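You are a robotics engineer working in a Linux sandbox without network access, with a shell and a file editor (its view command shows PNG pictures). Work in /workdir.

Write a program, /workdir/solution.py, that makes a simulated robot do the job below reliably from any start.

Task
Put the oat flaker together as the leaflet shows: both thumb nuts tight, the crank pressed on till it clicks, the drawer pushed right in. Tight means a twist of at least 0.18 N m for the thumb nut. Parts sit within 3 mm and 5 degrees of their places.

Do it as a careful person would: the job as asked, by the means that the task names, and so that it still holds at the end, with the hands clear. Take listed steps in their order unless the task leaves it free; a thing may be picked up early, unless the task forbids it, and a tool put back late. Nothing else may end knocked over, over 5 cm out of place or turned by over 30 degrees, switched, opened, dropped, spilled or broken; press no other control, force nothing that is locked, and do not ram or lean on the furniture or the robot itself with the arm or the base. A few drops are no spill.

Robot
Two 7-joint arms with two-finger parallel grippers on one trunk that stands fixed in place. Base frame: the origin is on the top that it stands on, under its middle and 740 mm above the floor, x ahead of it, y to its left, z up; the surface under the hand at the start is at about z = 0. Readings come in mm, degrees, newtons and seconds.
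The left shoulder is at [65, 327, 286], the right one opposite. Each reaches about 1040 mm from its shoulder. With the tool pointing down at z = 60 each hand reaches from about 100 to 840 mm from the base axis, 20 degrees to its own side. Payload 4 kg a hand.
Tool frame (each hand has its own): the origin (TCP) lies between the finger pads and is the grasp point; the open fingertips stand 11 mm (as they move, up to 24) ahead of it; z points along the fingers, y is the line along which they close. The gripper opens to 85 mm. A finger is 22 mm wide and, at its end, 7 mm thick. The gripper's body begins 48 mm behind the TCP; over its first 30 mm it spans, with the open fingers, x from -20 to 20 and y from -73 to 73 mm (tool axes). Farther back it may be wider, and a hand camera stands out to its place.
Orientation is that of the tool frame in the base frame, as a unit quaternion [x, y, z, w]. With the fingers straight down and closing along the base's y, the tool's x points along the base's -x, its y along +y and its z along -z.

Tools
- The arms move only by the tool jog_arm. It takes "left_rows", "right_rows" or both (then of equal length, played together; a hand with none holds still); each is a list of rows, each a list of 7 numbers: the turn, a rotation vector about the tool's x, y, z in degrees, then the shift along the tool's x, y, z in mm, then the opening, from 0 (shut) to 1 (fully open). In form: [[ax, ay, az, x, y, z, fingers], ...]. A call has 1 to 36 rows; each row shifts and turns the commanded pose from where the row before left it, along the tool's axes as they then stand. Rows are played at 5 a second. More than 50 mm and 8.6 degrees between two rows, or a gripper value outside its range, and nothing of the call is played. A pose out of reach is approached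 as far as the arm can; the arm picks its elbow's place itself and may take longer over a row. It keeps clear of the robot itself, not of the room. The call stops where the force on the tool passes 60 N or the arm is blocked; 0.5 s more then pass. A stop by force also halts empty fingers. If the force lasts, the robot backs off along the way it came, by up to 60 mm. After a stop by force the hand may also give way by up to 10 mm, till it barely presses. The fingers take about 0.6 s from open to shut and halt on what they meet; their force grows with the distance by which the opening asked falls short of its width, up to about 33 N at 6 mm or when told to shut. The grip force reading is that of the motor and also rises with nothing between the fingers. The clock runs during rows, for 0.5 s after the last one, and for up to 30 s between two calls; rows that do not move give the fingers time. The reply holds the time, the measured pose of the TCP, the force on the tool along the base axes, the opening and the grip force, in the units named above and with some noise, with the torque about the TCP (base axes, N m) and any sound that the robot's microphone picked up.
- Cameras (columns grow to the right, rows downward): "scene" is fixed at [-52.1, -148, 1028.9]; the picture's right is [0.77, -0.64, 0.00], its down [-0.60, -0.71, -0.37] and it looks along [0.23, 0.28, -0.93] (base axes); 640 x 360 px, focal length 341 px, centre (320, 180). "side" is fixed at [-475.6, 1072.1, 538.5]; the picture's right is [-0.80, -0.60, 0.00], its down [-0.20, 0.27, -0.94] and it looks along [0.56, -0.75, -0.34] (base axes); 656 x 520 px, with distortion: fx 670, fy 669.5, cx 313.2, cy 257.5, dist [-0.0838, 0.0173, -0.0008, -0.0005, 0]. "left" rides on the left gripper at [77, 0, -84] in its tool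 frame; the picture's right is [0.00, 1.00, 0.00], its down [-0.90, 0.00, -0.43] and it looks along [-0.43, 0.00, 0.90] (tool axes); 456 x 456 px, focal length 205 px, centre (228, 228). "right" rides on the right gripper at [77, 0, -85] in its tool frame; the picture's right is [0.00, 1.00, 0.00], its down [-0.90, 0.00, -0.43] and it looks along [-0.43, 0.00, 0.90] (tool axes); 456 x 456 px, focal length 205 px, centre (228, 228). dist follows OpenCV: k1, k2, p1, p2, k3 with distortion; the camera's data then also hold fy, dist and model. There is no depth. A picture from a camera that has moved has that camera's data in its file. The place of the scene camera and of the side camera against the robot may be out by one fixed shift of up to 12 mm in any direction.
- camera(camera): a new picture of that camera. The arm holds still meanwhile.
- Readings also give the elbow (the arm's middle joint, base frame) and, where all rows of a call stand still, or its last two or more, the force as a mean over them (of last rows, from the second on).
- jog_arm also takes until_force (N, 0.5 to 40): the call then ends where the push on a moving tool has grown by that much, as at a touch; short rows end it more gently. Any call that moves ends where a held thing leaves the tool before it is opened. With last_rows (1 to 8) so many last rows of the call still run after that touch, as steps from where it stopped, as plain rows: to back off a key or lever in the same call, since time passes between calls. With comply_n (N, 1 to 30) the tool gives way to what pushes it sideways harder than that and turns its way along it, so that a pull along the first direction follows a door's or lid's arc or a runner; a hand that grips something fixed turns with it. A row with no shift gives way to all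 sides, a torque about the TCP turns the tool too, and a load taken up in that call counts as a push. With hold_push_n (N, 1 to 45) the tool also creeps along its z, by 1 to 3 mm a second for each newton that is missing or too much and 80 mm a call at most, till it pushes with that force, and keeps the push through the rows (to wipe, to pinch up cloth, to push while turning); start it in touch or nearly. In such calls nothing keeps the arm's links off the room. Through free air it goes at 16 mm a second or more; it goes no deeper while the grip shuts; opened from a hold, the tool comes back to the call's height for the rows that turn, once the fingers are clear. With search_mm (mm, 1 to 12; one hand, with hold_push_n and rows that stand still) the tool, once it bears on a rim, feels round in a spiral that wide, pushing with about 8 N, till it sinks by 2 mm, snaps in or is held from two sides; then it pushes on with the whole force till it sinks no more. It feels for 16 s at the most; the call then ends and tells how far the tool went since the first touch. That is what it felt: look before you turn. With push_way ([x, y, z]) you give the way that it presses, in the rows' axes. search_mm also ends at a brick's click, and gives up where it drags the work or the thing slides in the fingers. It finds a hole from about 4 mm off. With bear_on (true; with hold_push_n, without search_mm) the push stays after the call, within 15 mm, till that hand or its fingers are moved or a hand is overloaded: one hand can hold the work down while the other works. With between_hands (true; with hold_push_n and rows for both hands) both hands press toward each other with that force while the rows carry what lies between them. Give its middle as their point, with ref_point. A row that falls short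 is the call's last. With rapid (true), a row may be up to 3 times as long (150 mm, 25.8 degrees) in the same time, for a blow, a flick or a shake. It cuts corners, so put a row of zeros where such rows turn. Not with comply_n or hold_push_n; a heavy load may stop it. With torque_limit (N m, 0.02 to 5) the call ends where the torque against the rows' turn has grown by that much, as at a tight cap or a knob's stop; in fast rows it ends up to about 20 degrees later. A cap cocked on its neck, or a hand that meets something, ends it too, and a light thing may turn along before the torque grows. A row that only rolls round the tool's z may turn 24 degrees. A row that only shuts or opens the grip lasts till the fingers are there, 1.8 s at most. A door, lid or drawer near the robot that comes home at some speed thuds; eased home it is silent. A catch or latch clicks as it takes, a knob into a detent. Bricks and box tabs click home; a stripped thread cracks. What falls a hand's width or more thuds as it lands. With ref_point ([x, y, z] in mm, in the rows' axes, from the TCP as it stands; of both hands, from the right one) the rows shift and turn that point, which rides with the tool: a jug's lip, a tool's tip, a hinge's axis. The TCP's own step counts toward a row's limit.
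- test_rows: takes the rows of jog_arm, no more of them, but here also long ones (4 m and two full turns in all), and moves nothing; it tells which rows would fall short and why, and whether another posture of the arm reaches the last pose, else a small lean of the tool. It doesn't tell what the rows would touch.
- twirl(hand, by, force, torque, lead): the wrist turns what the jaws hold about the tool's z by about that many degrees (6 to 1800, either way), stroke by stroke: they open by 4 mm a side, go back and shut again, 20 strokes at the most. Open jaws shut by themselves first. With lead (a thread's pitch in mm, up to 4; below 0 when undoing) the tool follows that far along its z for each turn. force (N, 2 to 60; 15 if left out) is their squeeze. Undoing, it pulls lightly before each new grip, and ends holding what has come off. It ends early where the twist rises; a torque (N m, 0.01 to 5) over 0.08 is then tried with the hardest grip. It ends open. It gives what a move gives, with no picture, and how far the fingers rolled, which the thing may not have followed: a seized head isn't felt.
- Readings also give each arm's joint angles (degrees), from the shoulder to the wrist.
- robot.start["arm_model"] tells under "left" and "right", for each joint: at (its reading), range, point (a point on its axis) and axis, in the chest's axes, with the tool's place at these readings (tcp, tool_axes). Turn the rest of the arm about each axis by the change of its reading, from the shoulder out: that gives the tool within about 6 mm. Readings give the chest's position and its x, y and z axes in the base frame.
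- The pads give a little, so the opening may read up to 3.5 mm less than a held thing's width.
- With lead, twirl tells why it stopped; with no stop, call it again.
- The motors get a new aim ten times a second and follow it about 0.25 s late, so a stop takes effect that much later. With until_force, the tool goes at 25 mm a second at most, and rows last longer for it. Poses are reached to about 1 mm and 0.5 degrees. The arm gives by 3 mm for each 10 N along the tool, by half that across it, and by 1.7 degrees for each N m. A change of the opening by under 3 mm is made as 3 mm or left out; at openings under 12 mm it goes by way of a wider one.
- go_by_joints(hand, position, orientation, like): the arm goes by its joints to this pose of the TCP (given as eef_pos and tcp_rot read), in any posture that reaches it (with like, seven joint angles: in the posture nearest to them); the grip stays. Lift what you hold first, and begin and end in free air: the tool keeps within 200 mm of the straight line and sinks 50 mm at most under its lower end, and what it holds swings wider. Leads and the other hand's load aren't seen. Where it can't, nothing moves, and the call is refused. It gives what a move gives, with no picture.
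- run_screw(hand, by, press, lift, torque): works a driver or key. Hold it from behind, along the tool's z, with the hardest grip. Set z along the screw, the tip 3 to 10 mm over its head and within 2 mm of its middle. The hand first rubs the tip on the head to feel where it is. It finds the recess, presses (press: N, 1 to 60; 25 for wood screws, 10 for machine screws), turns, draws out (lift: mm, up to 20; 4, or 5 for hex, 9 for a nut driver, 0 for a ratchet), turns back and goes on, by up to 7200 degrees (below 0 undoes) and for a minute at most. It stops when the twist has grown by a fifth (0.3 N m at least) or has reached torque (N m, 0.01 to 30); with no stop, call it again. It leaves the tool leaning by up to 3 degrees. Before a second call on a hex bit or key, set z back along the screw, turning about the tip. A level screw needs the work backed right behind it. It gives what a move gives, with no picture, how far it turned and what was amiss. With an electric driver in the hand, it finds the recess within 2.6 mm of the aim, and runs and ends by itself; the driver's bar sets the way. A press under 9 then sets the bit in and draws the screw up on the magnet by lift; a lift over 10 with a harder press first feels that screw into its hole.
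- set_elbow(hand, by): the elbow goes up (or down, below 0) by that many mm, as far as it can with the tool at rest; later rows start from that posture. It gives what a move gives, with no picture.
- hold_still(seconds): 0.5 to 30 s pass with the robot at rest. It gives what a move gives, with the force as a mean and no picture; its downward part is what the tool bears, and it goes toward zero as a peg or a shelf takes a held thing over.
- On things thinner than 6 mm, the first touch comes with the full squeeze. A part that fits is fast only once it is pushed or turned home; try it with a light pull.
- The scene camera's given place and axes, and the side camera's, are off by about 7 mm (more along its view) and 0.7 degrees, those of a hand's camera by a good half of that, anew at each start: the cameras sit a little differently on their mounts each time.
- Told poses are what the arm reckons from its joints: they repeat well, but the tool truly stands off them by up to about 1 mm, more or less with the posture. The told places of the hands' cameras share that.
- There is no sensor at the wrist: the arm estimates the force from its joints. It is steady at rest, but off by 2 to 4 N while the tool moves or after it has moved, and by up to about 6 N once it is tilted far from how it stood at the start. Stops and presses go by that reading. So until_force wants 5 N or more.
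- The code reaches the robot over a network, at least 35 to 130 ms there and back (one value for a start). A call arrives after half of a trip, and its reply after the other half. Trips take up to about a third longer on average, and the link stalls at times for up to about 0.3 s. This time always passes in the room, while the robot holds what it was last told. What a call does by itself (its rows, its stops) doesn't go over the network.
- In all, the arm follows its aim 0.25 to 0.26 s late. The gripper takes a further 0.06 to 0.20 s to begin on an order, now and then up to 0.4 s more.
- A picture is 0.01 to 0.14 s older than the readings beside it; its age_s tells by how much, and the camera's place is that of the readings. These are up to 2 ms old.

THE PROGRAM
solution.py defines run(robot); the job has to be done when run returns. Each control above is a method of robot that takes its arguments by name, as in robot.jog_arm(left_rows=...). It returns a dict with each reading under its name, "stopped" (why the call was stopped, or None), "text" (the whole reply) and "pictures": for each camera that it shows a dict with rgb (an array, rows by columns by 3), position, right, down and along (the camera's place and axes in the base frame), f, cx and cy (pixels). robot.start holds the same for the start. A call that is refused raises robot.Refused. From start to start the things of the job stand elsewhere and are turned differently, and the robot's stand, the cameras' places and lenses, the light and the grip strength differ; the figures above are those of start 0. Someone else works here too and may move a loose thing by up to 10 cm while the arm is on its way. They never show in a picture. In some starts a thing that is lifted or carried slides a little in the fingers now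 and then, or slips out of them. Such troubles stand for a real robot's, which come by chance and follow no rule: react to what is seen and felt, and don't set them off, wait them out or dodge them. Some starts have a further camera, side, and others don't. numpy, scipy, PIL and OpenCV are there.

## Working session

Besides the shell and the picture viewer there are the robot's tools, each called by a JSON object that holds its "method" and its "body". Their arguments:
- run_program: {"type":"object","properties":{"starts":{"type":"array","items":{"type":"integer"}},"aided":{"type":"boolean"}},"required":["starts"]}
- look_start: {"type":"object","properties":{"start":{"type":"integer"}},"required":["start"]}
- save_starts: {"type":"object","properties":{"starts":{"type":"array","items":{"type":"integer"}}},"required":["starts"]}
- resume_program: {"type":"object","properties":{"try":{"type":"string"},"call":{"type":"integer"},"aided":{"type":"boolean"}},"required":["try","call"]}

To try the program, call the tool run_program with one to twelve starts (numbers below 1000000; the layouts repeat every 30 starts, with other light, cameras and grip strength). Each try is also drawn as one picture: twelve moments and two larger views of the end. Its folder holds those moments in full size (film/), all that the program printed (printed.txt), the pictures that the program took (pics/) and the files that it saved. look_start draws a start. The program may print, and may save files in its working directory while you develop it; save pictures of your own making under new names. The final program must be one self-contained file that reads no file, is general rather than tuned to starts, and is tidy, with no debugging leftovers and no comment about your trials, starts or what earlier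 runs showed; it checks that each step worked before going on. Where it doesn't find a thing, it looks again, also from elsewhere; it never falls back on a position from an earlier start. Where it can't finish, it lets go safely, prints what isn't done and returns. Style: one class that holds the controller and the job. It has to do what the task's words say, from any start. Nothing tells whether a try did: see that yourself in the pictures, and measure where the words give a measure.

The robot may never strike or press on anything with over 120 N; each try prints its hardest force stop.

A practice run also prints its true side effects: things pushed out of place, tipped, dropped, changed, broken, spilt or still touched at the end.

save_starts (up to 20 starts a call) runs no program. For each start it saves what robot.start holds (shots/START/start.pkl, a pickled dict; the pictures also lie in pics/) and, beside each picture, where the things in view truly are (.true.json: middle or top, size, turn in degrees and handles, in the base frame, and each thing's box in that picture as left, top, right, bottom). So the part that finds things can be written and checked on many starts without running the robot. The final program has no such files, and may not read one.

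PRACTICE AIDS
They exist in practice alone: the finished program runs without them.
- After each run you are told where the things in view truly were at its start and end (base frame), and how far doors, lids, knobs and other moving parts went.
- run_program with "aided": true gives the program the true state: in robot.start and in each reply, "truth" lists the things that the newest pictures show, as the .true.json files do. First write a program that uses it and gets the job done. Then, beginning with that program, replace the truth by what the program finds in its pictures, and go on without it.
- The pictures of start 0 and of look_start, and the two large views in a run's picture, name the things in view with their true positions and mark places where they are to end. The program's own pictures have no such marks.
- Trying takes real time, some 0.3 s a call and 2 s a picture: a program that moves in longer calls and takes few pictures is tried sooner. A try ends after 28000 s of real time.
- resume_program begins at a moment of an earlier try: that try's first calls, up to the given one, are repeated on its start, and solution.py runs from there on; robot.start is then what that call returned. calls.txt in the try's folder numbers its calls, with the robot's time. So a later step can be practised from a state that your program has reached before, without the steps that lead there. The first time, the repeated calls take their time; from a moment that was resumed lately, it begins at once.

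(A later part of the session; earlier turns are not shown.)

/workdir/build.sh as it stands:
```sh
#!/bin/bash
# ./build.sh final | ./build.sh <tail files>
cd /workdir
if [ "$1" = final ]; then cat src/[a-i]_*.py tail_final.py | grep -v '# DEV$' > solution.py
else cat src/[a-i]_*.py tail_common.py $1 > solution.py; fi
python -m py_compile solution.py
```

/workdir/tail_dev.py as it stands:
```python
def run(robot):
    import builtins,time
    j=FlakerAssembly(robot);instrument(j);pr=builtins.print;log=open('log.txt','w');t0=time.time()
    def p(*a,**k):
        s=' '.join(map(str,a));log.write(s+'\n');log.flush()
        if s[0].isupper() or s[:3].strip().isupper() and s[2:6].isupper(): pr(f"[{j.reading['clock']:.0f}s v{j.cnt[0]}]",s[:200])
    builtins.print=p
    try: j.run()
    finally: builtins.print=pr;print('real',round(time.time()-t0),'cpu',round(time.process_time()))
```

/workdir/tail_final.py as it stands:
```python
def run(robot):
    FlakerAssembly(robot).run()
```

```bash
cd /workdir && cat src/g_look.py
```

```text
    # ------------------------------------------------------------ looking

    def snap(self, hand, mask_load=False):
        """A picture from a hand's camera, with the gripper (and, if asked, what it holds) masked out."""
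        held = self.arms[hand].held
        view = make_view(self.robot.camera(camera=hand)["pictures"][hand], self.arms[hand].mount)
        view.hand, view.tool = hand, self.tool(hand)
        load = [corners(KINDS[held.name], held.grip)] if held and mask_load else []
        for solid in gripper_solids(self.width(hand))[:7] + load:
            hull = cv2.convexHull(project(view, place(view.tool, solid))[0].round().astype(np.int32))
            mask = cv2.fillConvexPoly(np.zeros(view.free.shape, np.uint8), hull, 1)
            view.free &= cv2.dilate(mask, np.ones((5, 5), np.uint8)) == 0
        return view

    def look_from(self, hand, eye, azimuth, lean):
        """A picture from a place, looking toward an azimuth and so far from straight down; None if out of reach."""
        R = turn(Z, azimuth) @ turn(Y, CAMERA_LEAN - lean) @ POINTING_DOWN
        T = pose(np.subtract(eye, R @ CAMERA_PLACE), R)
        if not self.posture(hand, T) or self.hand_room([T], FULL_OPENING) < 20:
            return None
        self.use(hand)
        try:
            self.travel(hand, T)
        except Trouble as trouble:
            print("  LOOK FAILED", trouble)  # DEV
            return None
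        self.open_wide(hand)
        return self.snap(hand)

    def look_at(self, hand, target, distance, azimuth, lean):
        """A picture of a point from about so far off, or None."""
        for stretch in (1, 1.25, 1.55):
            eye = target + stretch * distance * turn(Z, azimuth) @ turn(Y, -lean) @ Z
            view = self.look_from(hand, eye, azimuth, lean + 8)
            if view:
                return view
        return None

    def survey(self, round_number=0):
        """Pictures of the whole table from high over everything; each round looks from other places."""
        views = []
        for hand, (x, y, z, azimuth, lean) in itertools.product(HANDS[::-1], SURVEY):
            side = self.arms[hand].side
            eye = (x + 45 * round_number, side * (y - 40 * round_number), z)
            views.append(self.look_from(hand, eye, side * (azimuth + 15 * round_number), lean))
        return [view for view in views if view]

    def look_around(self, point, distance=260):
        """Pictures of a place from several sides, taken by the nearer hand if it can."""
        views = []
        for hand in HANDS[::1 if point[1] > 0 else -1]:
            side = self.arms[hand].side
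            facing = (side * heading(-self.arms[hand].aim[:3, 0]) + 30) % 360 - 30
            for azimuth in (15, 100, 185, 275)[::1 if facing < 145 else -1]:
                view = self.look_at(hand, point, distance, side * azimuth, 22)
                views += [view] if view else []
            if len(views) >= 3:
                break
        return views

    # ------------------------------------------------------------ knowing where things are

    def others(self, *names):
        return [thing for name, thing in self.things.items() if name not in names]

    def neighbours(self, name):
        return screens(self.others(name), self.things[name].pose)

    def doubts(self, thing):
        """How often a hand has gone in vain for the part that is due, at this thing's place."""
        centre = middle(thing.kind, thing.pose)
        return sum(np.linalg.norm(T[:3, 3] - centre) < radius(thing.kind) + 15 for _, T in self.failed_poses)

    def find_large_things(self, views):
        self.things = {}
        fine, coarse = (make_chart(views, REACH_LOW, REACH_HIGH, cell) for cell in (4, 8))
        for name, kind, chart in [(board, "board", fine) for board in BOARDS] + [("frame", "rough frame", fine),
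                                                                                 ("leaflet", "leaflet", coarse)]:
            found = search(kind, chart, [0], self.others())
            if found and found[0].score > 0.3:
                self.things[name] = Rec(kind=KINDS.get(name, name), pose=found[0].pose, score=found[0].score)

    def calibrate(self, hand):
        """Finds how the hand's camera truly sits by looking at the frame from all round; returns the pictures."""
        arm, frame = self.arms[hand], self.things["frame"]
        top = place(frame.pose, (0, 0, 110))
        views = [self.look_at(hand, top, 195, arm.side * azimuth, lean)
                 for azimuth, lean in ((270, 30), (200, 8), (140, 36), (110, 20), (80, 5), (20, 22))]
        views = [view for view in views if view]
        if len(views) < 3:
            raise Trouble("the frame is out of reach")
        T, mount, score = fit_mount(SHAPES["frame"], frame.pose, views)
        print(hand, "camera", gap(np.eye(4), mount), "frame", T[:3, 3], round(score, 2), len(views))  # DEV
        if score < 0.42:
            raise Trouble("the frame is not where it seemed to be")
        frame.pose, arm.mount = T, mount
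        return views

    def get_bearings(self, round_number):
        """Finds the frame, the mounts of the hand cameras, and then everything else."""
        views = self.survey(round_number)
        self.find_large_things(views)
        if "frame" not in self.things:
            raise Trouble("the frame is nowhere to be seen")
        boards = sorted((self.things[name].pose[:3, 3] for name in BOARDS if name in self.things), key=lambda p: -p[1])
        for hand, board in itertools.zip_longest(HANDS, boards):
            views += self.calibrate(hand)
            if board is not None:
                views += self.look_around(board + 20 * Z)
        for view in views:
            view.pose = view.told @ self.arms[view.hand].mount
        self.take_stock(views)

    def take_stock(self, views, centre=None, wanted=None, bar=0.75):
        """Finds the boards and loose parts afresh: those round a centre, or else all of them.

        A thing counts as found if it is seen at least so well (bar) as it was at first.  One that is
        not keeps its last known place, unless it is the wanted one; that may also lie on the frame.
        """
        def affected(name):
            return centre is None or name not in self.things or np.linalg.norm((self.things[name].pose[:3, 3] - centre)[:2]) < 170

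        low, high = (REACH_LOW, REACH_HIGH) if centre is None else (centre[:2] - 290, centre[:2] + 290)
        fine, coarse = (make_chart(views, low, high, cell) for cell in (2.5, 4))
        names = [name for name in SEARCH_ORDER if name not in self.fitted and affected(name)]
        before = {name: self.things.pop(name) for name in names if name in self.things}
        for name in names:
            kind, is_wanted = KINDS[name], bool(wanted) and name == wanted.name
            known = [t for t in self.others() if t.kind != "board" or kind == "board" or t.score > 0.55]
            colour = self.colours.get(kind)
            floors, guesses = FLOORS.get(kind, (0, BOARD_TOP)), [t.pose for t in before.values() if t.kind == kind]
            if is_wanted and centre is not None:
                floors += FRAME_FLOORS if np.linalg.norm(place(inv(self.things["frame"].pose), centre)[:2]) < 150 else ()
            found = search(kind, coarse if kind == "board" else fine, floors, known, guesses, colour)
            found = sorted(found, key=lambda seen: 0.05 * is_wanted * min(self.doubts(seen), 2) - seen.score)[:1]
            print("  stock", name, found and round(found[0].score, 2), found and self.error(kind, found[0].pose))  # DEV
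            vividness = 0 if colour is None else np.linalg.norm(colour[:2])
            found = [seen for seen in found if seen.score * (1 + 0.4 * vividness) > bar * self.usual_scores.get(kind, 0.55)]
            found += [t for n, t in before.items() if t.kind == kind and not (wanted and n == wanted.name)
                      and not any(overlap(t, other) for other in known)]
            if found:
                self.things[name] = found[0]
                self.usual_scores.setdefault(kind, min(found[0].score, 0.7))
        for name in set(BOARDS) & set(self.things):
            if any(overlap(self.things[name], thing) for thing in self.others(*BOARDS, "leaflet")):
                print("  BOARD DROPPED")  # DEV
                del self.things[name]

    def seek(self, seat):
        """Looks for a part where it was last, on its seat, and then all over the table."""
        name, views = seat.name, []
        if name in self.things:
            centre = self.things[name].pose[:3, 3] * (1, 1, 0) + 20 * Z
            over_frame = np.linalg.norm(place(inv(self.things["frame"].pose), centre)[:2]) < 110
            views = self.look_around(centre + 70 * over_frame * Z)
            if over_frame and self.see_frame(views) and self.see_on_seat(seat, views) is not None:
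                return
            self.take_stock(views, centre, seat)
        if name not in self.things or self.doubts(self.things[name]) > 1 and self.things[name].score < 0.5:
            self.take_stock(views + self.survey(self.setbacks % 3), wanted=seat, bar=0.55)
            centre = self.things.get(name, self.things["frame"]).pose[:3, 3]
            self.take_stock(self.look_around(centre + 30 * Z), centre, seat, 0.75 - 0.02 * self.setbacks)
        if name not in self.things:
            raise Trouble(f"the {name} is nowhere to be seen")

    def move_frame(self, T):
        shift = T @ inv(self.things["frame"].pose)
        for name in ["frame"] + self.fitted:
            self.things[name].pose = shift @ self.things[name].pose

    def see_frame(self, views):
        """Corrects the place of the frame and the fitted parts; False if the pictures show that it is not there."""
        setting = SHAPES["frame"], self.things["frame"].pose, views, (1.2, 1.2, 0.7, 0.15, 0.15, 0.6)
        seen = fit(*setting, others=self.neighbours("frame"))
        if seen.count < 80:
            return True
        if seen.score < 0.6:
            seen = max(seen, refine(*setting, self.neighbours("frame"), 4.5), key=lambda f: f.score)
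        print("  frame", gap(self.things["frame"].pose, seen.pose), round(seen.score, 2), seen.count, self.error("frame", seen.pose))  # DEV
        if seen.score > 0.42:
            self.move_frame(seen.pose)
        return seen.score > 0.42

    def find_frame_again(self, hand):
        """Looks for a frame that has been moved, without turning the hand."""
        centre, high, views = self.things["frame"].pose[:2, 3], raised(self.arms[hand].aim, 300), []
        for x, y in ((0, 0), (60, 0), (-30, 60), (-30, -60)):
            if self.posture(hand, shifted(high, (x, y, 0))):
                self.travel(hand, shifted(high, (x, y, 0)))
                views.append(self.snap(hand, mask_load=True))
        for seen in search("rough frame", make_chart(views, centre - 180, centre + 180, 4), [0], [], [self.things["frame"].pose])[:4]:
            last = self.things["frame"].pose
            self.move_frame(seen.pose)
            if self.see_frame(views):
                return
            self.move_frame(last)
        raise Trouble("the frame is nowhere to be seen")

    def see_held(self, hand, view):
        """Finds how the part sits in the fingers; tells whether it has slid."""
        held = self.arms[hand].held
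        thing = self.things[held.name]
        pivot = 2 if thing.kind == "crank" else 20
        seen = fit_in_hand(SHAPES[thing.kind], view.tool @ held.grip, view, self.neighbours(held.name), pivot)
        grip = inv(view.tool) @ seen.pose
        print("  held", gap(held.grip, grip), round(seen.score, 2), seen.count, self.error(thing.kind, seen.pose))  # DEV
        if seen.score < 0.3:
            self.follow(hand, [self.arms[hand].aim] * 4)
            return True
        shift, twist = apart(held.grip, grip)
        held.grip, thing.pose = grip, seen.pose
        return shift > 1.2 or twist > 2

    def see_lying(self, name, views):
        """Corrects the place of a loose part from close by."""
        thing = self.things[name]
        seen = examine(thing.kind, thing.pose, views, self.neighbours(name), 6)
        print("  lying", name, gap(thing.pose, seen.pose), round(seen.score, 2), "of", round(thing.score, 2), self.error(thing.kind, seen.pose))  # DEV
        if seen.score < max(0.94 - 0.12 * self.doubts(thing), 0.5) * min(thing.score, 0.75):
            raise Trouble(f"the {name} is not where it was")
        thing.pose = seen.pose

    def see_on_seat(self, seat, views):
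        """How far a part that has entered its seat is from being home; None if it is not seen there."""
        form, way = SHAPES[seat.kind], self.way(seat)
        others = screens(self.others(seat.name), self.in_frame(seat.pose))
        swings = range(-165, 181, 15) if seat.kind == "crank" else [0]
        moves = grid(np.arange(-2, seat.depth - 2), [-5, 0, 5] if seat.kind == "crank" else [0])
        steps = np.c_[-moves[:, :1] * way, moves[:, 1:] * way]
        starts = []
        for home in (self.in_frame(seat.pose @ spin(X, swing)) for swing in swings):
            scores = match(form, home, views, steps, others)
            starts += [(scores.max(), nudged(home, step)) for step in peaks(steps, scores, 3, 3)]
        starts = [T for _, T in sorted(starts, key=lambda start: -start[0])[:6]]
        starts += [shifted(self.in_frame(seat.pose), -short * way) for short in {0, seat.short}]
        play = 0.07 if seat.kind == "nut" else 1.5
        fits = [fit(form, T, views, (play, play, 1, 0.7, 0.7, 1.5), others=others) for T in starts]
        seen = max(fits, key=lambda f: f.score)
        offset = (self.in_frame(seat.pose) - seen.pose)[:3, 3]
        print("  seat", seat.name, offset @ self.things["frame"].pose[:3, :3], round(seen.score, 2), seen.count, self.error(seat.kind, seen.pose))  # DEV
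        if seen.score < 0.4 or np.linalg.norm(np.cross(offset, way)) > (6 if seat.kind == "drawer" else 3.5):
            return None
        self.things[seat.name] = Rec(kind=seat.kind, pose=seen.pose, score=seen.score)
        if seat.name not in self.fitted:
            self.fitted.append(seat.name)
        return float(offset @ way)

    def check_earlier_parts(self, views):
        """Puts any part back on the list that was home but does not show there now."""
        for name in sorted(self.home - self.secured):
            thing = self.things[name]
            seen = fit(SHAPES[thing.kind], thing.pose, views, (1, 1, 1, 0.7, 0.7, 1.5), others=self.neighbours(name))
            if seen.count >= 55 and seen.score < 0.36:
                self.home.remove(name)
                raise Trouble(f"the {name} seems to have left its seat")

    def inspect(self, seat, expected=0.0):
        """How far a part is from being home; looks from all round unless one look shows what is expected."""
        short = None
        if seat.way[2]:
            self.open_wide(self.hand)
            views = [self.snap(self.hand)]
            short = self.see_on_seat(seat, views) if self.see_frame(views) else None
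        if short is None or abs(short - expected) > TOLERANCE:
            views = self.look_around(middle(seat.kind, self.in_frame(seat.pose)) - (expected + 40 * seat.way[1]) * self.way(seat), 200)
            if not self.see_frame(views):
                self.find_frame_again(self.hand)
                raise Trouble("the frame has been moved")
            short = self.see_on_seat(seat, views)
        if short is None:
            self.fitted.remove(seat.name)
            raise Trouble(f"the {seat.name} is not on its seat")
        self.check_earlier_parts(views)
        return short
```

```bash
cd /workdir && cat src/h_plan.py
```

```text
    # ------------------------------------------------------------ choosing a grasp

    def in_frame(self, T):
        return self.things["frame"].pose @ T

    def way(self, seat):
        return self.things["frame"].pose[:3, :3] @ seat.way

    def misgivings(self, hand, T):
        """A cost for trying a tool pose that has failed before."""
        return sum(3.0 for h, failed in self.failed_poses if h == hand and max(apart(failed, T)) < 12)

    def plan(self, name, goals, way_in, most_lean, seat=None):
        """The best hand and grasp for bringing a part to one of the goals (pose, cost), or None.

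        way_in holds the shifts from a goal that the hand passes; seat is given if the goals lie on one.
        """
        thing = self.things[name]
        room, hands = (seat.room, seat.hands) if seat else (0.8, HANDS)
        pairs = []
        for grasp in grasps(thing.kind, thing.pose, seat is not None):
            grasp.relative = inv(thing.pose) @ grasp.tool
            for goal, cost in goals:
                tool = goal @ grasp.relative
                lean = angle_between(tool[:3, 2], -Z)
                if lean <= most_lean:
                    pairs.append((cost + grasp.cost + (lean / 30) ** 2, grasp, goal, tool))
        known, best = {}, Rec(cost=np.inf)

        def effort(hand, T):
            key = hand, (T[:3] * (9, 9, 9, 0.2)).round().astype(int).tobytes()
            if key not in known:
                known[key] = self.posture(hand, T)
            return known[key]

        for base_cost, grasp, goal, tool in sorted(pairs, key=lambda pair: pair[0]):
            if base_cost > best.cost:
                break
            if grasp.opening is not None and base_cost + grasp.squeeze >= best.cost:
                continue
            passed = [shifted(tool, by) for by in way_in]
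            stops = grasp.tool, shifted(grasp.tool, 110 * Z), passed[0], passed[-1]
            for hand in hands:
                if not all(effort(hand, T) for T in stops):
                    continue
                take, put = effort(hand, stops[0]), effort(hand, stops[2])
                across = max(0, -self.arms[hand].side * grasp.tool[1, 3]) / 120
                cost = base_cost + take.cost + put.cost + across + abs(take.joints - put.joints).max() / 150
                cost += self.misgivings(hand, grasp.tool)
                if cost > best.cost:
                    continue
                if grasp.opening is None:
                    grasp.opening, grasp.squeeze = self.approach(name, grasp)
                if cost + grasp.squeeze < best.cost and self.hand_room(passed, grasp.width + 5, (name,)) > room:
                    best = Rec(cost=cost + grasp.squeeze, hand=hand, grasp=grasp, goal=goal)
        return best if np.isfinite(best.cost) else None

    def approach(self, name, grasp):
        """The widest useful opening with which the hand gets down to a grasp, and a cost for a tight squeeze."""
        closed = self.hand_room([grasp.tool], grasp.width, (name,))
        for spare, least, cost in ((22, 1.5, 0), (15, 1.5, 0), (9, 1.5, 0), (9, 0.3, 4), (6, 0.3, 5), (9, -1, 8), (6, -1, 9)):
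            opening = min(grasp.width + spare, FULL_OPENING)
            if closed > least - 0.7 and self.hand_room([shifted(grasp.tool, d * Z) for d in (0, 15, 35)], opening) > least:
                return opening, cost
        return 0, np.inf

    def plan_fitting(self, seat):
        goals = [(self.in_frame(seat.pose @ S), cost) for S, cost in variants(seat.kind)]
        way_in = [-d * self.way(seat) for d in np.linspace(seat.short, seat.depth + 20, 4)]
        return self.plan(seat.name, goals, way_in, 46, seat)

    def free_spots(self, name):
        """Bare places on the table, between the known things, where a part can be set down."""
        def distance(points, spot):
            return -cv2.pointPolygonTest(cv2.convexHull(points[:, :2].astype(np.float32)), tuple(spot[:2]), True)

        outlines = [corners(t.kind, t.pose) for t in self.others(name)]
        places = np.array([t.pose[:2, 3] for t in self.others()] + [arm.shoulder[:2] for arm in self.arms.values()])
        spots, scores = grid(range(200, 520, 20), range(-460, 461, 20), [0]), []
        for spot in spots:
            spare = min(distance(c, spot) - min(c[:, 2].max(), 120) / 4 for c in outlines) - radius(KINDS[name])
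            usable = spare > 10 and (places.min(0) < spot[:2]).all() and (spot[:2] < places.max(0) - 20).all()
            scores.append(min(spare, 70) / 30 - np.linalg.norm(spot - (340, 0, 0)) / 100 if usable else -np.inf)
        return peaks(spots, np.array(scores), 3, 90)

    def plan_set_down(self, name, lie, spots, onward=None):
        """The best way to set a part down so that it lies in a given way on one of the spots, or None.

        onward, if given, plans the part's next move, which must be possible from there.
        """
        thing, goals = self.things[name], []
        start = thing.pose
        falls = (0,) if lie is lie_of(thing) else (0, 4, 9)
        for spot, yaw in itertools.product(spots, range(0, 360, 30)):
            thing.pose = resting(thing.kind, lie, spot, yaw)
            if yaw < lie.period or lie.period > 1:
                after = onward(spot) if onward else Rec(cost=0)
            goals += [(shifted(thing.pose, fall * Z), after.cost + fall / 2) for fall in falls if after]
        thing.pose = start
        return self.plan(name, goals, [d * Z for d in (0, 15, 50)], 61)

    def plan_detour(self, seat):
        """The best way to set a part down, turned over if need be, so that it can be taken again more handily."""
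        def better(lie):
            return next((other for other in RESTS[seat.kind] if other.rank == lie.rank - 1), lie)

        def onward(spot):
            return self.plan_set_down(seat.name, better(lie), [spot]) if lie.rank else self.plan_fitting(seat)

        spots, now = self.free_spots(seat.name), lie_of(self.things[seat.name])
        for lie in [better(now), now][:1 + (now.rank > 0)]:
            option = self.plan_set_down(seat.name, lie, spots, onward)
            if option:
                return option
        return None

    def drawer_effort(self, T):
        """How awkward it would be to put the drawer in and push it home with the frame at T."""
        things, seat, efforts = self.things, SEATS[-1], [np.inf]
        self.things = {s.name: Rec(kind=s.kind, pose=T @ s.pose) for s in SEATS[:-1]} | {"frame": Rec(kind="frame", pose=T)}
        for grasp in grasps(seat.kind, T @ seat.pose):
            tools = [shifted(grasp.tool, -d * self.way(seat)) for d in (seat.short, seat.depth + 20)]
            if abs(grasp.lean) <= 10 and self.hand_room(tools, grasp.width + 5) > seat.room:
                plans = [[self.posture(hand, tool) for tool in tools] for hand in HANDS]
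                efforts += [max(plan.cost for plan in both) for both in plans if all(both)]
        effort = max(min(efforts), self.plan_drawer_push(seat.short)[0]) if len(efforts) > 1 else np.inf
        self.things = things
        return effort

    def plan_frame_shift(self):
        """The least move of the frame that gets the drawer's way clear of the robot, or None."""
        def spare(T, thing):
            return clearance(SHAPES[thing.kind].body, place(inv(thing.pose) @ T, SHAPES["rough frame"].points)).min()

        start = self.things["frame"].pose
        steps = grid(range(-75, 76, 15), range(-75, 76, 15), [0], [0], [0], range(-27, 28, 9))
        for step in sorted(steps, key=lambda step: np.linalg.norm(step * (1, 1, 1, 1, 1, 1.2))):
            goal = nudged(start, step)
            crowds = any(spare(goal, t) < min(spare(start, t) - 1, 15) for t in self.others("frame"))
            option = not crowds and self.drawer_effort(goal) < 2.5 and self.plan("frame", [(goal, 0)], [0 * Z, 12 * Z], 21)
            if option:
                return option
        return None
```

```bash
cd /workdir && cat src/i_work.py
```

```text
    # ------------------------------------------------------------ picking and placing

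    def pick(self, name, option):
        """Takes hold of a thing, after a close look at it, and lifts it clear."""
        hand, grasp = option.hand, option.grasp
        arm, thing = self.use(hand), self.things[name]
        self.failed_poses.append((hand, grasp.tool))
        rise = 35 + np.ptp(corners(thing.kind, thing.pose)[:, 2]) / 2
        if self.hand_room([shifted(grasp.tool, rise * Z)], FULL_OPENING) > 5:
            self.open_wide(hand)
        else:
            self.set_fingers(hand, grasp.opening)
        self.travel(hand, shifted(grasp.tool, (rise + 40) * Z))
        views = [self.snap(hand)]
        self.feel_to(hand, shifted(grasp.tool, rise * Z))
        views.append(self.snap(hand))
        planned = thing.pose
        self.see_lying(name, views)
        if thing.kind in ("nut", "hopper"):
            thing.pose = thing.pose @ spin(Z, rotvec((inv(thing.pose) @ planned)[:3, :3])[2])
        tool = thing.pose @ grasp.relative
        arm.opening = grasp.opening
        self.follow(hand, between(arm.aim, shifted(tool, rise * Z), 5, 3) + [shifted(tool, rise * Z)] * 2)
        self.feel_to(hand, tool)
        self.set_fingers(hand, 0)
        print("picked", name, hand, "lean", grasp.lean, "width", self.width(hand), self.joints(hand))  # DEV
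        if not max(grasp.width - 4.5, 1.5) < self.width(hand) < grasp.width + 2.5:
            self.set_fingers(hand, grasp.opening)
            raise Trouble(f"the fingers missed the {name}")
        self.failed_poses.pop()
        self.colours[thing.kind] = tint(thing.kind, thing.pose, views)
        arm.held = Rec(name=name, grip=inv(self.tool(hand)) @ thing.pose, width=self.width(hand), lay=thing.pose)
        arm.held.grip[1, 3] = inv(grasp.relative)[1, 3]
        points = place(thing.pose, SHAPES[thing.kind].points)
        lift = next((h for h in range(16, 64, 6) if self.room(points + h * Z, (name,)) > 4), 64)
        self.glide(hand, shifted(arm.aim, (FRAME_LIFT if name == "frame" else lift) * Z), 6)

    def go_near(self, hand, T, offset):
        """Travels to a place some way off a working pose, which is noted as failed if that does not work."""
        self.failed_poses.append((hand, T))
        self.travel(hand, shifted(T, offset))
        self.failed_poses.pop()

    def feel_to(self, hand, goal, step=5.0):
        """Moves slowly along a way that ought to be free."""
        stopped = self.glide(hand, goal, step, until_force=10)
        if stopped and apart(self.tool(hand), goal)[0] > 3:
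            raise Trouble(f"the {hand} hand met something")

    def release(self, hand, spare=7):
        arm = self.arms[hand]
        width, arm.held = arm.held.width, None
        self.set_fingers(hand, width + spare)
        self.glide(hand, shifted(arm.aim, 45 * Z), 10)

    def set_down(self, hand, goal):
        """Lays the held part on the table."""
        arm = self.arms[hand]
        self.travel(hand, shifted(goal @ inv(arm.held.grip), 25 * Z))
        self.see_held(hand, self.snap(hand))
        tool = goal @ inv(arm.held.grip)
        self.feel_to(hand, shifted(tool, 12 * Z))
        self.glide(hand, shifted(tool, -2 * Z), 2, until_force=6)
        self.release(hand, 12)

    def put_away(self, hand):
        """Lays the held part down on a bare place, the same way up as it lay before."""
        held = self.arms[hand].held
        lie, options = Rec(pose=pose(R=held.lay[:3, :3])), [(20.0, held.lay)]
        for spot, yaw in itertools.product(self.free_spots(held.name), range(0, 360, 30)):
            goal = resting(KINDS[held.name], lie, spot, yaw)
            tool = goal @ inv(held.grip)
            plan = self.posture(hand, tool)
            if plan and self.hand_room([tool], held.width + 12, (held.name,)) > -2:
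                options.append((plan.cost + abs(plan.joints - self.joints(hand)).max() / 40, goal))
        self.set_down(hand, min(options, key=lambda option: option[0])[1])

    def make_room(self):
        """Eases the empty frame aside if it stands too close to the robot for its drawer to go in."""
        option = self.drawer_effort(self.things["frame"].pose) > 4.5 and self.plan_frame_shift()
        if not option:
            return
        hand, arm = option.hand, self.arms[option.hand]
        try:
            self.pick("frame", option)
            tool = option.goal @ inv(arm.held.grip)
            self.glide(hand, shifted(tool, FRAME_LIFT * Z), 3)
            self.glide(hand, raised(arm.aim, tool[2, 3]), 2)
            self.release(hand, 16)
        except Trouble as trouble:
            print(f"Setback with the frame: {trouble}")
        self.find_frame_again(hand)
        self.calibrate(hand)

    def line_up(self, hand, seat, variant):
        """Holds the part just off its seat and corrects its place by sight; returns the seated tool pose."""
        arm = self.arms[hand]

        def hover(distance, rise=0):
            return shifted(self.in_frame(variant) @ inv(arm.held.grip), rise * Z - (seat.depth + distance) * self.way(seat))

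        rise = 15 * seat.way[1]
        if apart(arm.aim, hover(15))[0] > 12 or apart(arm.aim, hover(15))[1] > 8:
            self.travel(hand, hover(15, rise))
        for look in range(5):
            view = self.snap(hand)
            slid = self.see_held(hand, view)
            if not self.see_frame([view]):
                self.find_frame_again(hand)
                self.travel(hand, hover(15, rise))
                continue
            self.check_earlier_parts([view])
            self.feel_to(hand, hover(6))
            if look and not slid:
                break
        return hover(-seat.depth)

    def left_to_go(self, hand, tool, way):
        return (tool - self.tool(hand))[:3, 3] @ way

    def insert(self, hand, seat, variant):
        """Brings the held part into its seat, looking again after each miss."""
        arm = self.arms[hand]
        for aside in (0, 0, 1.2, -1.2):
            tool = self.line_up(hand, seat, variant)
            way = self.way(seat)
            tool = shifted(tool, aside * unit(np.cross(way, tool[:3, 1] if seat.way[2] or seat.way[0] else Z)))
            beyond = -seat.short if seat.kind in ("long roller", "drawer") else 3
            enough = seat.short + min(3.5, 0.5 * (seat.depth - seat.short))
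            self.glide(hand, shifted(tool, -self.left_to_go(hand, tool, way) * way), 3)
            stopped = self.glide(hand, shifted(tool, beyond * way), 2.5, until_force=7)
            print("  insert left", round(self.left_to_go(hand, tool, way), 1), "off", gap(tool, self.tool(hand))[:3], self.force(hand), bool(stopped))  # DEV
            if self.left_to_go(hand, tool, way) > enough and seat.feel:
                self.follow(hand, [arm.aim] * 3, hold_push_n=7, search_mm=seat.feel, push_way=(way @ arm.aim[:3, :3]).tolist())
                print("  search:", self.reading["stopped"], gap(tool, self.tool(hand)), self.force(hand))  # DEV
            if self.left_to_go(hand, tool, way) < enough:
                return
            self.glide(hand, shifted(arm.aim, (self.left_to_go(hand, tool, way) - seat.depth - 8) * way), 4)
        raise Trouble(f"the {seat.name} does not go in")

    def uncover(self, seat):
        """Takes off the later parts that lie over an empty seat."""
        for later in SEATS[:SEATS.index(seat):-1]:
            if later.name in self.fitted and later.way[2] and later.kind != seat.kind:
                option = self.plan_detour(later)
                if option is None:
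                    raise Trouble(f"the {later.name} is in the way")
                self.pick(later.name, option)
                self.fitted.remove(later.name)
                self.home.discard(later.name)
                self.set_down(option.hand, option.goal)

    def bring(self, seat):
        """Takes a part to its seat, setting it down to grip it anew where that is needed."""
        thing = self.things[seat.name]
        for _ in range(5):
            option = self.plan_fitting(seat)
            detour = self.plan_detour(seat) if option is None or option.cost > 6 else None
            print("== plan", seat.name, [o and (o.hand, round(float(o.cost), 1), o.grasp.lean) for o in (option, detour)], self.reading["clock"])  # DEV
            if detour and (option is None or detour.cost + 2 < option.cost):
                self.pick(seat.name, detour)
                self.set_down(detour.hand, detour.goal)
                thing.pose = shifted(thing.pose, -corners(thing.kind, thing.pose)[:, 2].min() * Z)
            elif option:
                variant = inv(self.things["frame"].pose) @ option.goal
                self.pick(seat.name, option)
                self.clicked = False
                self.insert(option.hand, seat, variant)
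                if seat.kind == "crank":
                    self.press_crank(seat)
                self.release(option.hand)
                return self.fitted.append(seat.name)
            else:
                break
        raise Trouble(f"there is no way to take hold of the {seat.name}")

    # ------------------------------------------------------------ driving parts home

    def screw_down(self, seat, short):
        """Turns a nut that sits on its stud until it is tight, and tries it once more."""
        def grip(yaw, above):
            return pose(self.in_frame(seat.pose)[:3, 3] + (above + 4.5 + fingertip(27)) * Z, turn(Z, yaw) @ POINTING_DOWN)

        plans = [(self.posture(hand, grip(yaw, 0)), hand, yaw) for hand in HANDS for yaw in range(0, 360, 30)]
        plans = [(plan.cost + (hand != self.hand) + abs(plan.joints[6]) / 200 + self.misgivings(hand, grip(yaw, 0)), hand, yaw)
                 for plan, hand, yaw in plans if plan]
        if not plans:
            raise Trouble(f"the {seat.name} is out of reach")
        _, hand, yaw = min(plans)
        arm = self.use(hand)
        self.go_near(hand, grip(yaw, 0), 45 * Z)
        self.open_wide(hand)
        self.see_frame([self.snap(hand)])
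        rolled, tight = 0.0, False
        for _ in range(12):
            arm.opening = 40
            self.feel_to(hand, grip(heading(-arm.aim[:3, 0]), max(short - PITCH * rolled / 360, 0)))
            stopped = self.call("twirl", hand=hand, by=720, lead=PITCH, torque=NUT_TORQUE)
            arm.aim, arm.opening = self.tool(hand), self.width(hand)
            rolled += self.reading["fingers rolled"]
            print("  twirl", stopped, rolled, self.joints(hand))  # DEV
            if stopped and "torque asked for" not in stopped:
                raise Trouble(stopped)
            if stopped and tight and self.reading["fingers rolled"] < 20:
                self.secured = set(self.fitted)
                return self.feel_to(hand, shifted(arm.aim, 40 * Z))
            tight = bool(stopped)
        raise Trouble(f"the {seat.name} does not get tight")

    def plan_push(self, hand, point, way, run=0.0):
        """The cost and the pose in which the edge of the shut fingertips ends a level push at a point."""
        aside = np.cross(Z, way)
        options = [(np.inf, None)]
        for lean, swing, facing in itertools.product((15, 25, 35, 45, 55, 65), (0, -20, 20, -40, 40), (1, -1)):
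            R = turn(way, swing) @ turn(aside, -lean) @ np.c_[facing * way, -facing * aside, -Z]
            T = pose(point - R @ (11 * facing, 0, fingertip(0)), R)
            plans = [self.posture(hand, shifted(T, by)) for by in (8 * way, -(run + 15) * way, 90 * Z - (run + 15) * way)]
            if all(plans) and self.hand_room([shifted(T, -d * way) for d in (9, 25, run + 15)], 0, ("drawer",) * (run > 0)) > 5:
                cost = max(plan.cost for plan in plans[:2]) + ((lean - 45) / 25) ** 2 + (swing / 25) ** 2
                options.append((cost + self.misgivings(hand, T), T))
        return min(options, key=lambda option: option[0])

    def plan_drawer_push(self, short):
        """The cost, the hand and the last pose for pushing the drawer home by its knob."""
        knob = place(self.in_frame(SEATS[-1].pose), (0, -67.2, 27.5))
        options = {hand: self.plan_push(hand, knob, self.way(SEATS[-1]), max(short, 1)) for hand in HANDS}
        hand = min(HANDS, key=lambda hand: options[hand][0] + 0.5 * (hand != self.hand))
        return options[hand][0], hand, options[hand][1]

    def ready_to_push(self, hand, T, back):
        """Brings the shut fingers to a place some way back from where the push ends."""
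        if T is None:
            raise Trouble(f"the {hand} hand has no room to push")
        self.set_fingers(hand, 0)
        self.go_near(hand, T, back)

    def move_both(self, goals):
        """Commands poses that the hands are to strain toward rather than reach."""
        stopped = self.call("jog_arm", **{hand + "_rows": self.rows(hand, [goal] * 3) for hand, goal in goals.items()})
        for hand, goal in goals.items():
            self.arms[hand].aim = self.tool(hand) if stopped else goal
        return stopped

    def press_crank(self, seat):
        """Presses the held crank on till it clicks, while the left hand pushes back as the frame begins to slide."""
        way = self.way(seat)
        ways = {"right": way}
        backing = self.plan_push("left", place(self.things["frame"].pose, (-57, -SLOT_Y, AXLE_HEIGHT)), -way)[1]
        if backing is not None and not self.clicked:
            self.ready_to_push("left", backing, 12 * way)
            self.feel_to("left", shifted(backing, 2 * way), 3)
            self.glide("left", shifted(backing, -2 * way), 1, until_force=5)
            ways["left"] = -way
        idle = {hand: Rec(force=self.force(hand), tool=self.tool(hand)) for hand in ways}
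        for _ in range(22):
            if self.clicked or (idle["right"].force - self.force("right")) @ way > 44:
                break
            steps = {hand: 2 * (hand == "right" or self.left_to_go(hand, idle[hand].tool, -way) > 0.3) for hand in ways}
            if self.move_both({hand: shifted(self.arms[hand].aim, steps[hand] * ways[hand]) for hand in ways}):
                break
            print("  press", np.array([[(idle[h].force - self.force(h)) @ ways[h], -self.left_to_go(h, idle[h].tool, ways[h])] for h in ways]).ravel(), self.force("right"), self.width("right"), self.reading["right_grasp_force"], gap(idle["right"].tool, self.tool("right")))  # DEV
            if self.left_to_go("right", idle["right"].tool, way) < -12:
                break
        for _ in range(2):
            self.move_both({hand: self.tool(hand) for hand in ways})
        print("  relaxed", self.force("right"), self.force("left"))  # DEV
        if "left" in ways:
            self.glide("left", shifted(self.arms["left"].aim, 15 * way), 5)
        if not self.clicked:
            self.glide("right", shifted(self.arms["right"].aim, -(seat.depth + 15) * way), 4)
            raise Trouble("the crank did not click")

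    def push_drawer(self, seat, short):
        """Pushes the drawer in by its knob until it meets the back wall."""
        _, hand, home = self.plan_drawer_push(short)
        arm, way = self.use(hand), self.way(seat)
        self.ready_to_push(hand, home, -(short + 12) * way)
        stopped = self.glide(hand, shifted(home, -5 * way), 4, until_force=12)
        print("  drawer", stopped, self.left_to_go(hand, home, way), self.force(hand))  # DEV
        stopped = self.glide(hand, shifted(home, 3 * way), 1, until_force=6)
        print("  drawer", stopped, self.left_to_go(hand, home, way), self.force(hand))  # DEV
        self.glide(hand, shifted(arm.aim, -15 * way), 5)

    # ------------------------------------------------------------ the job

    def clear_hands(self):
        """Lays down whatever is held and lifts the empty hands off the work."""
        self.call("hold_still", seconds=1.5)
        for hand, arm in self.arms.items():
            self.check_grip(hand)
            if arm.held:
                self.put_away(hand)
            if not arm.parked and arm.aim[2, 3] < 240:
                self.glide(hand, shifted(arm.aim, 60 * Z), 10, until_force=15)

    def fit_part(self, seat):
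        """One go at getting a part home."""
        if self.setbacks:
            self.clear_hands()
        if seat.name not in self.fitted and (self.setbacks or seat.name not in self.things):
            self.seek(seat)
        if seat.name not in self.fitted:
            self.uncover(seat)
            self.bring(seat)
        drive = {"nut": self.screw_down, "drawer": self.push_drawer}.get(seat.kind)
        if drive:
            drive(seat, self.inspect(seat, seat.short))
        if self.inspect(seat) > TOLERANCE:
            if not drive:
                self.fitted.remove(seat.name)
            raise Trouble(f"the {seat.name} is not fully home")

    def to_do(self):
        return [seat for seat in SEATS if seat.name not in self.home]

    def assemble(self):
        """Gets the parts home in their order, going at each one again after a setback or if it comes off."""
        goes = dict.fromkeys(KINDS, 0)
        while self.to_do():
            seat = self.to_do()[0]
            self.setbacks = goes[seat.name]
            if self.setbacks == MOST_GOES:
                raise Trouble(f"the {seat.name} could not be fitted")
            goes[seat.name] += 1
            try:
                self.fit_part(seat)
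                self.home.add(seat.name)
                self.failed_poses = []
            except Trouble as trouble:
                print(f"Setback with the {seat.name}: {trouble}")

    def prepare(self):
        for round_number in range(3):
            try:
                self.get_bearings(round_number)
                return self.make_room()
            except Trouble as trouble:
                print(f"Looking again: {trouble}")
        raise Trouble("the frame could not be found")

    def withdraw(self):
        """Leaves both hands empty and clear of the work, as far as that can be done."""
        for step in (self.clear_hands, self.clear_hands, lambda: self.park(self.hand), lambda: self.park(self.other(self.hand))):
            try:
                step()
            except Trouble as trouble:
                print(f"While withdrawing: {trouble}")

    def run(self):
        try:
            self.prepare()
            self.assemble()
            self.home.remove("hopper")  # it sits loose, so it gets a last close look
            self.assemble()
            print("The oat flaker is assembled.")
        except Trouble as trouble:
            print(f"Stopped because {trouble}. Not done: {', '.join(seat.name for seat in self.to_do())}.")
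        self.withdraw()
```

```bash
cd /workdir && ./build.sh tail_dev.py && df -h /workdir | tail -1 && du -sh runs && ls runs | tail -5
```

```text
/dev/vda        252G  9.2G   72G  12% /
7.7G	runs
035_start86
035_start88
036_start79
037_start79
038_start84
```

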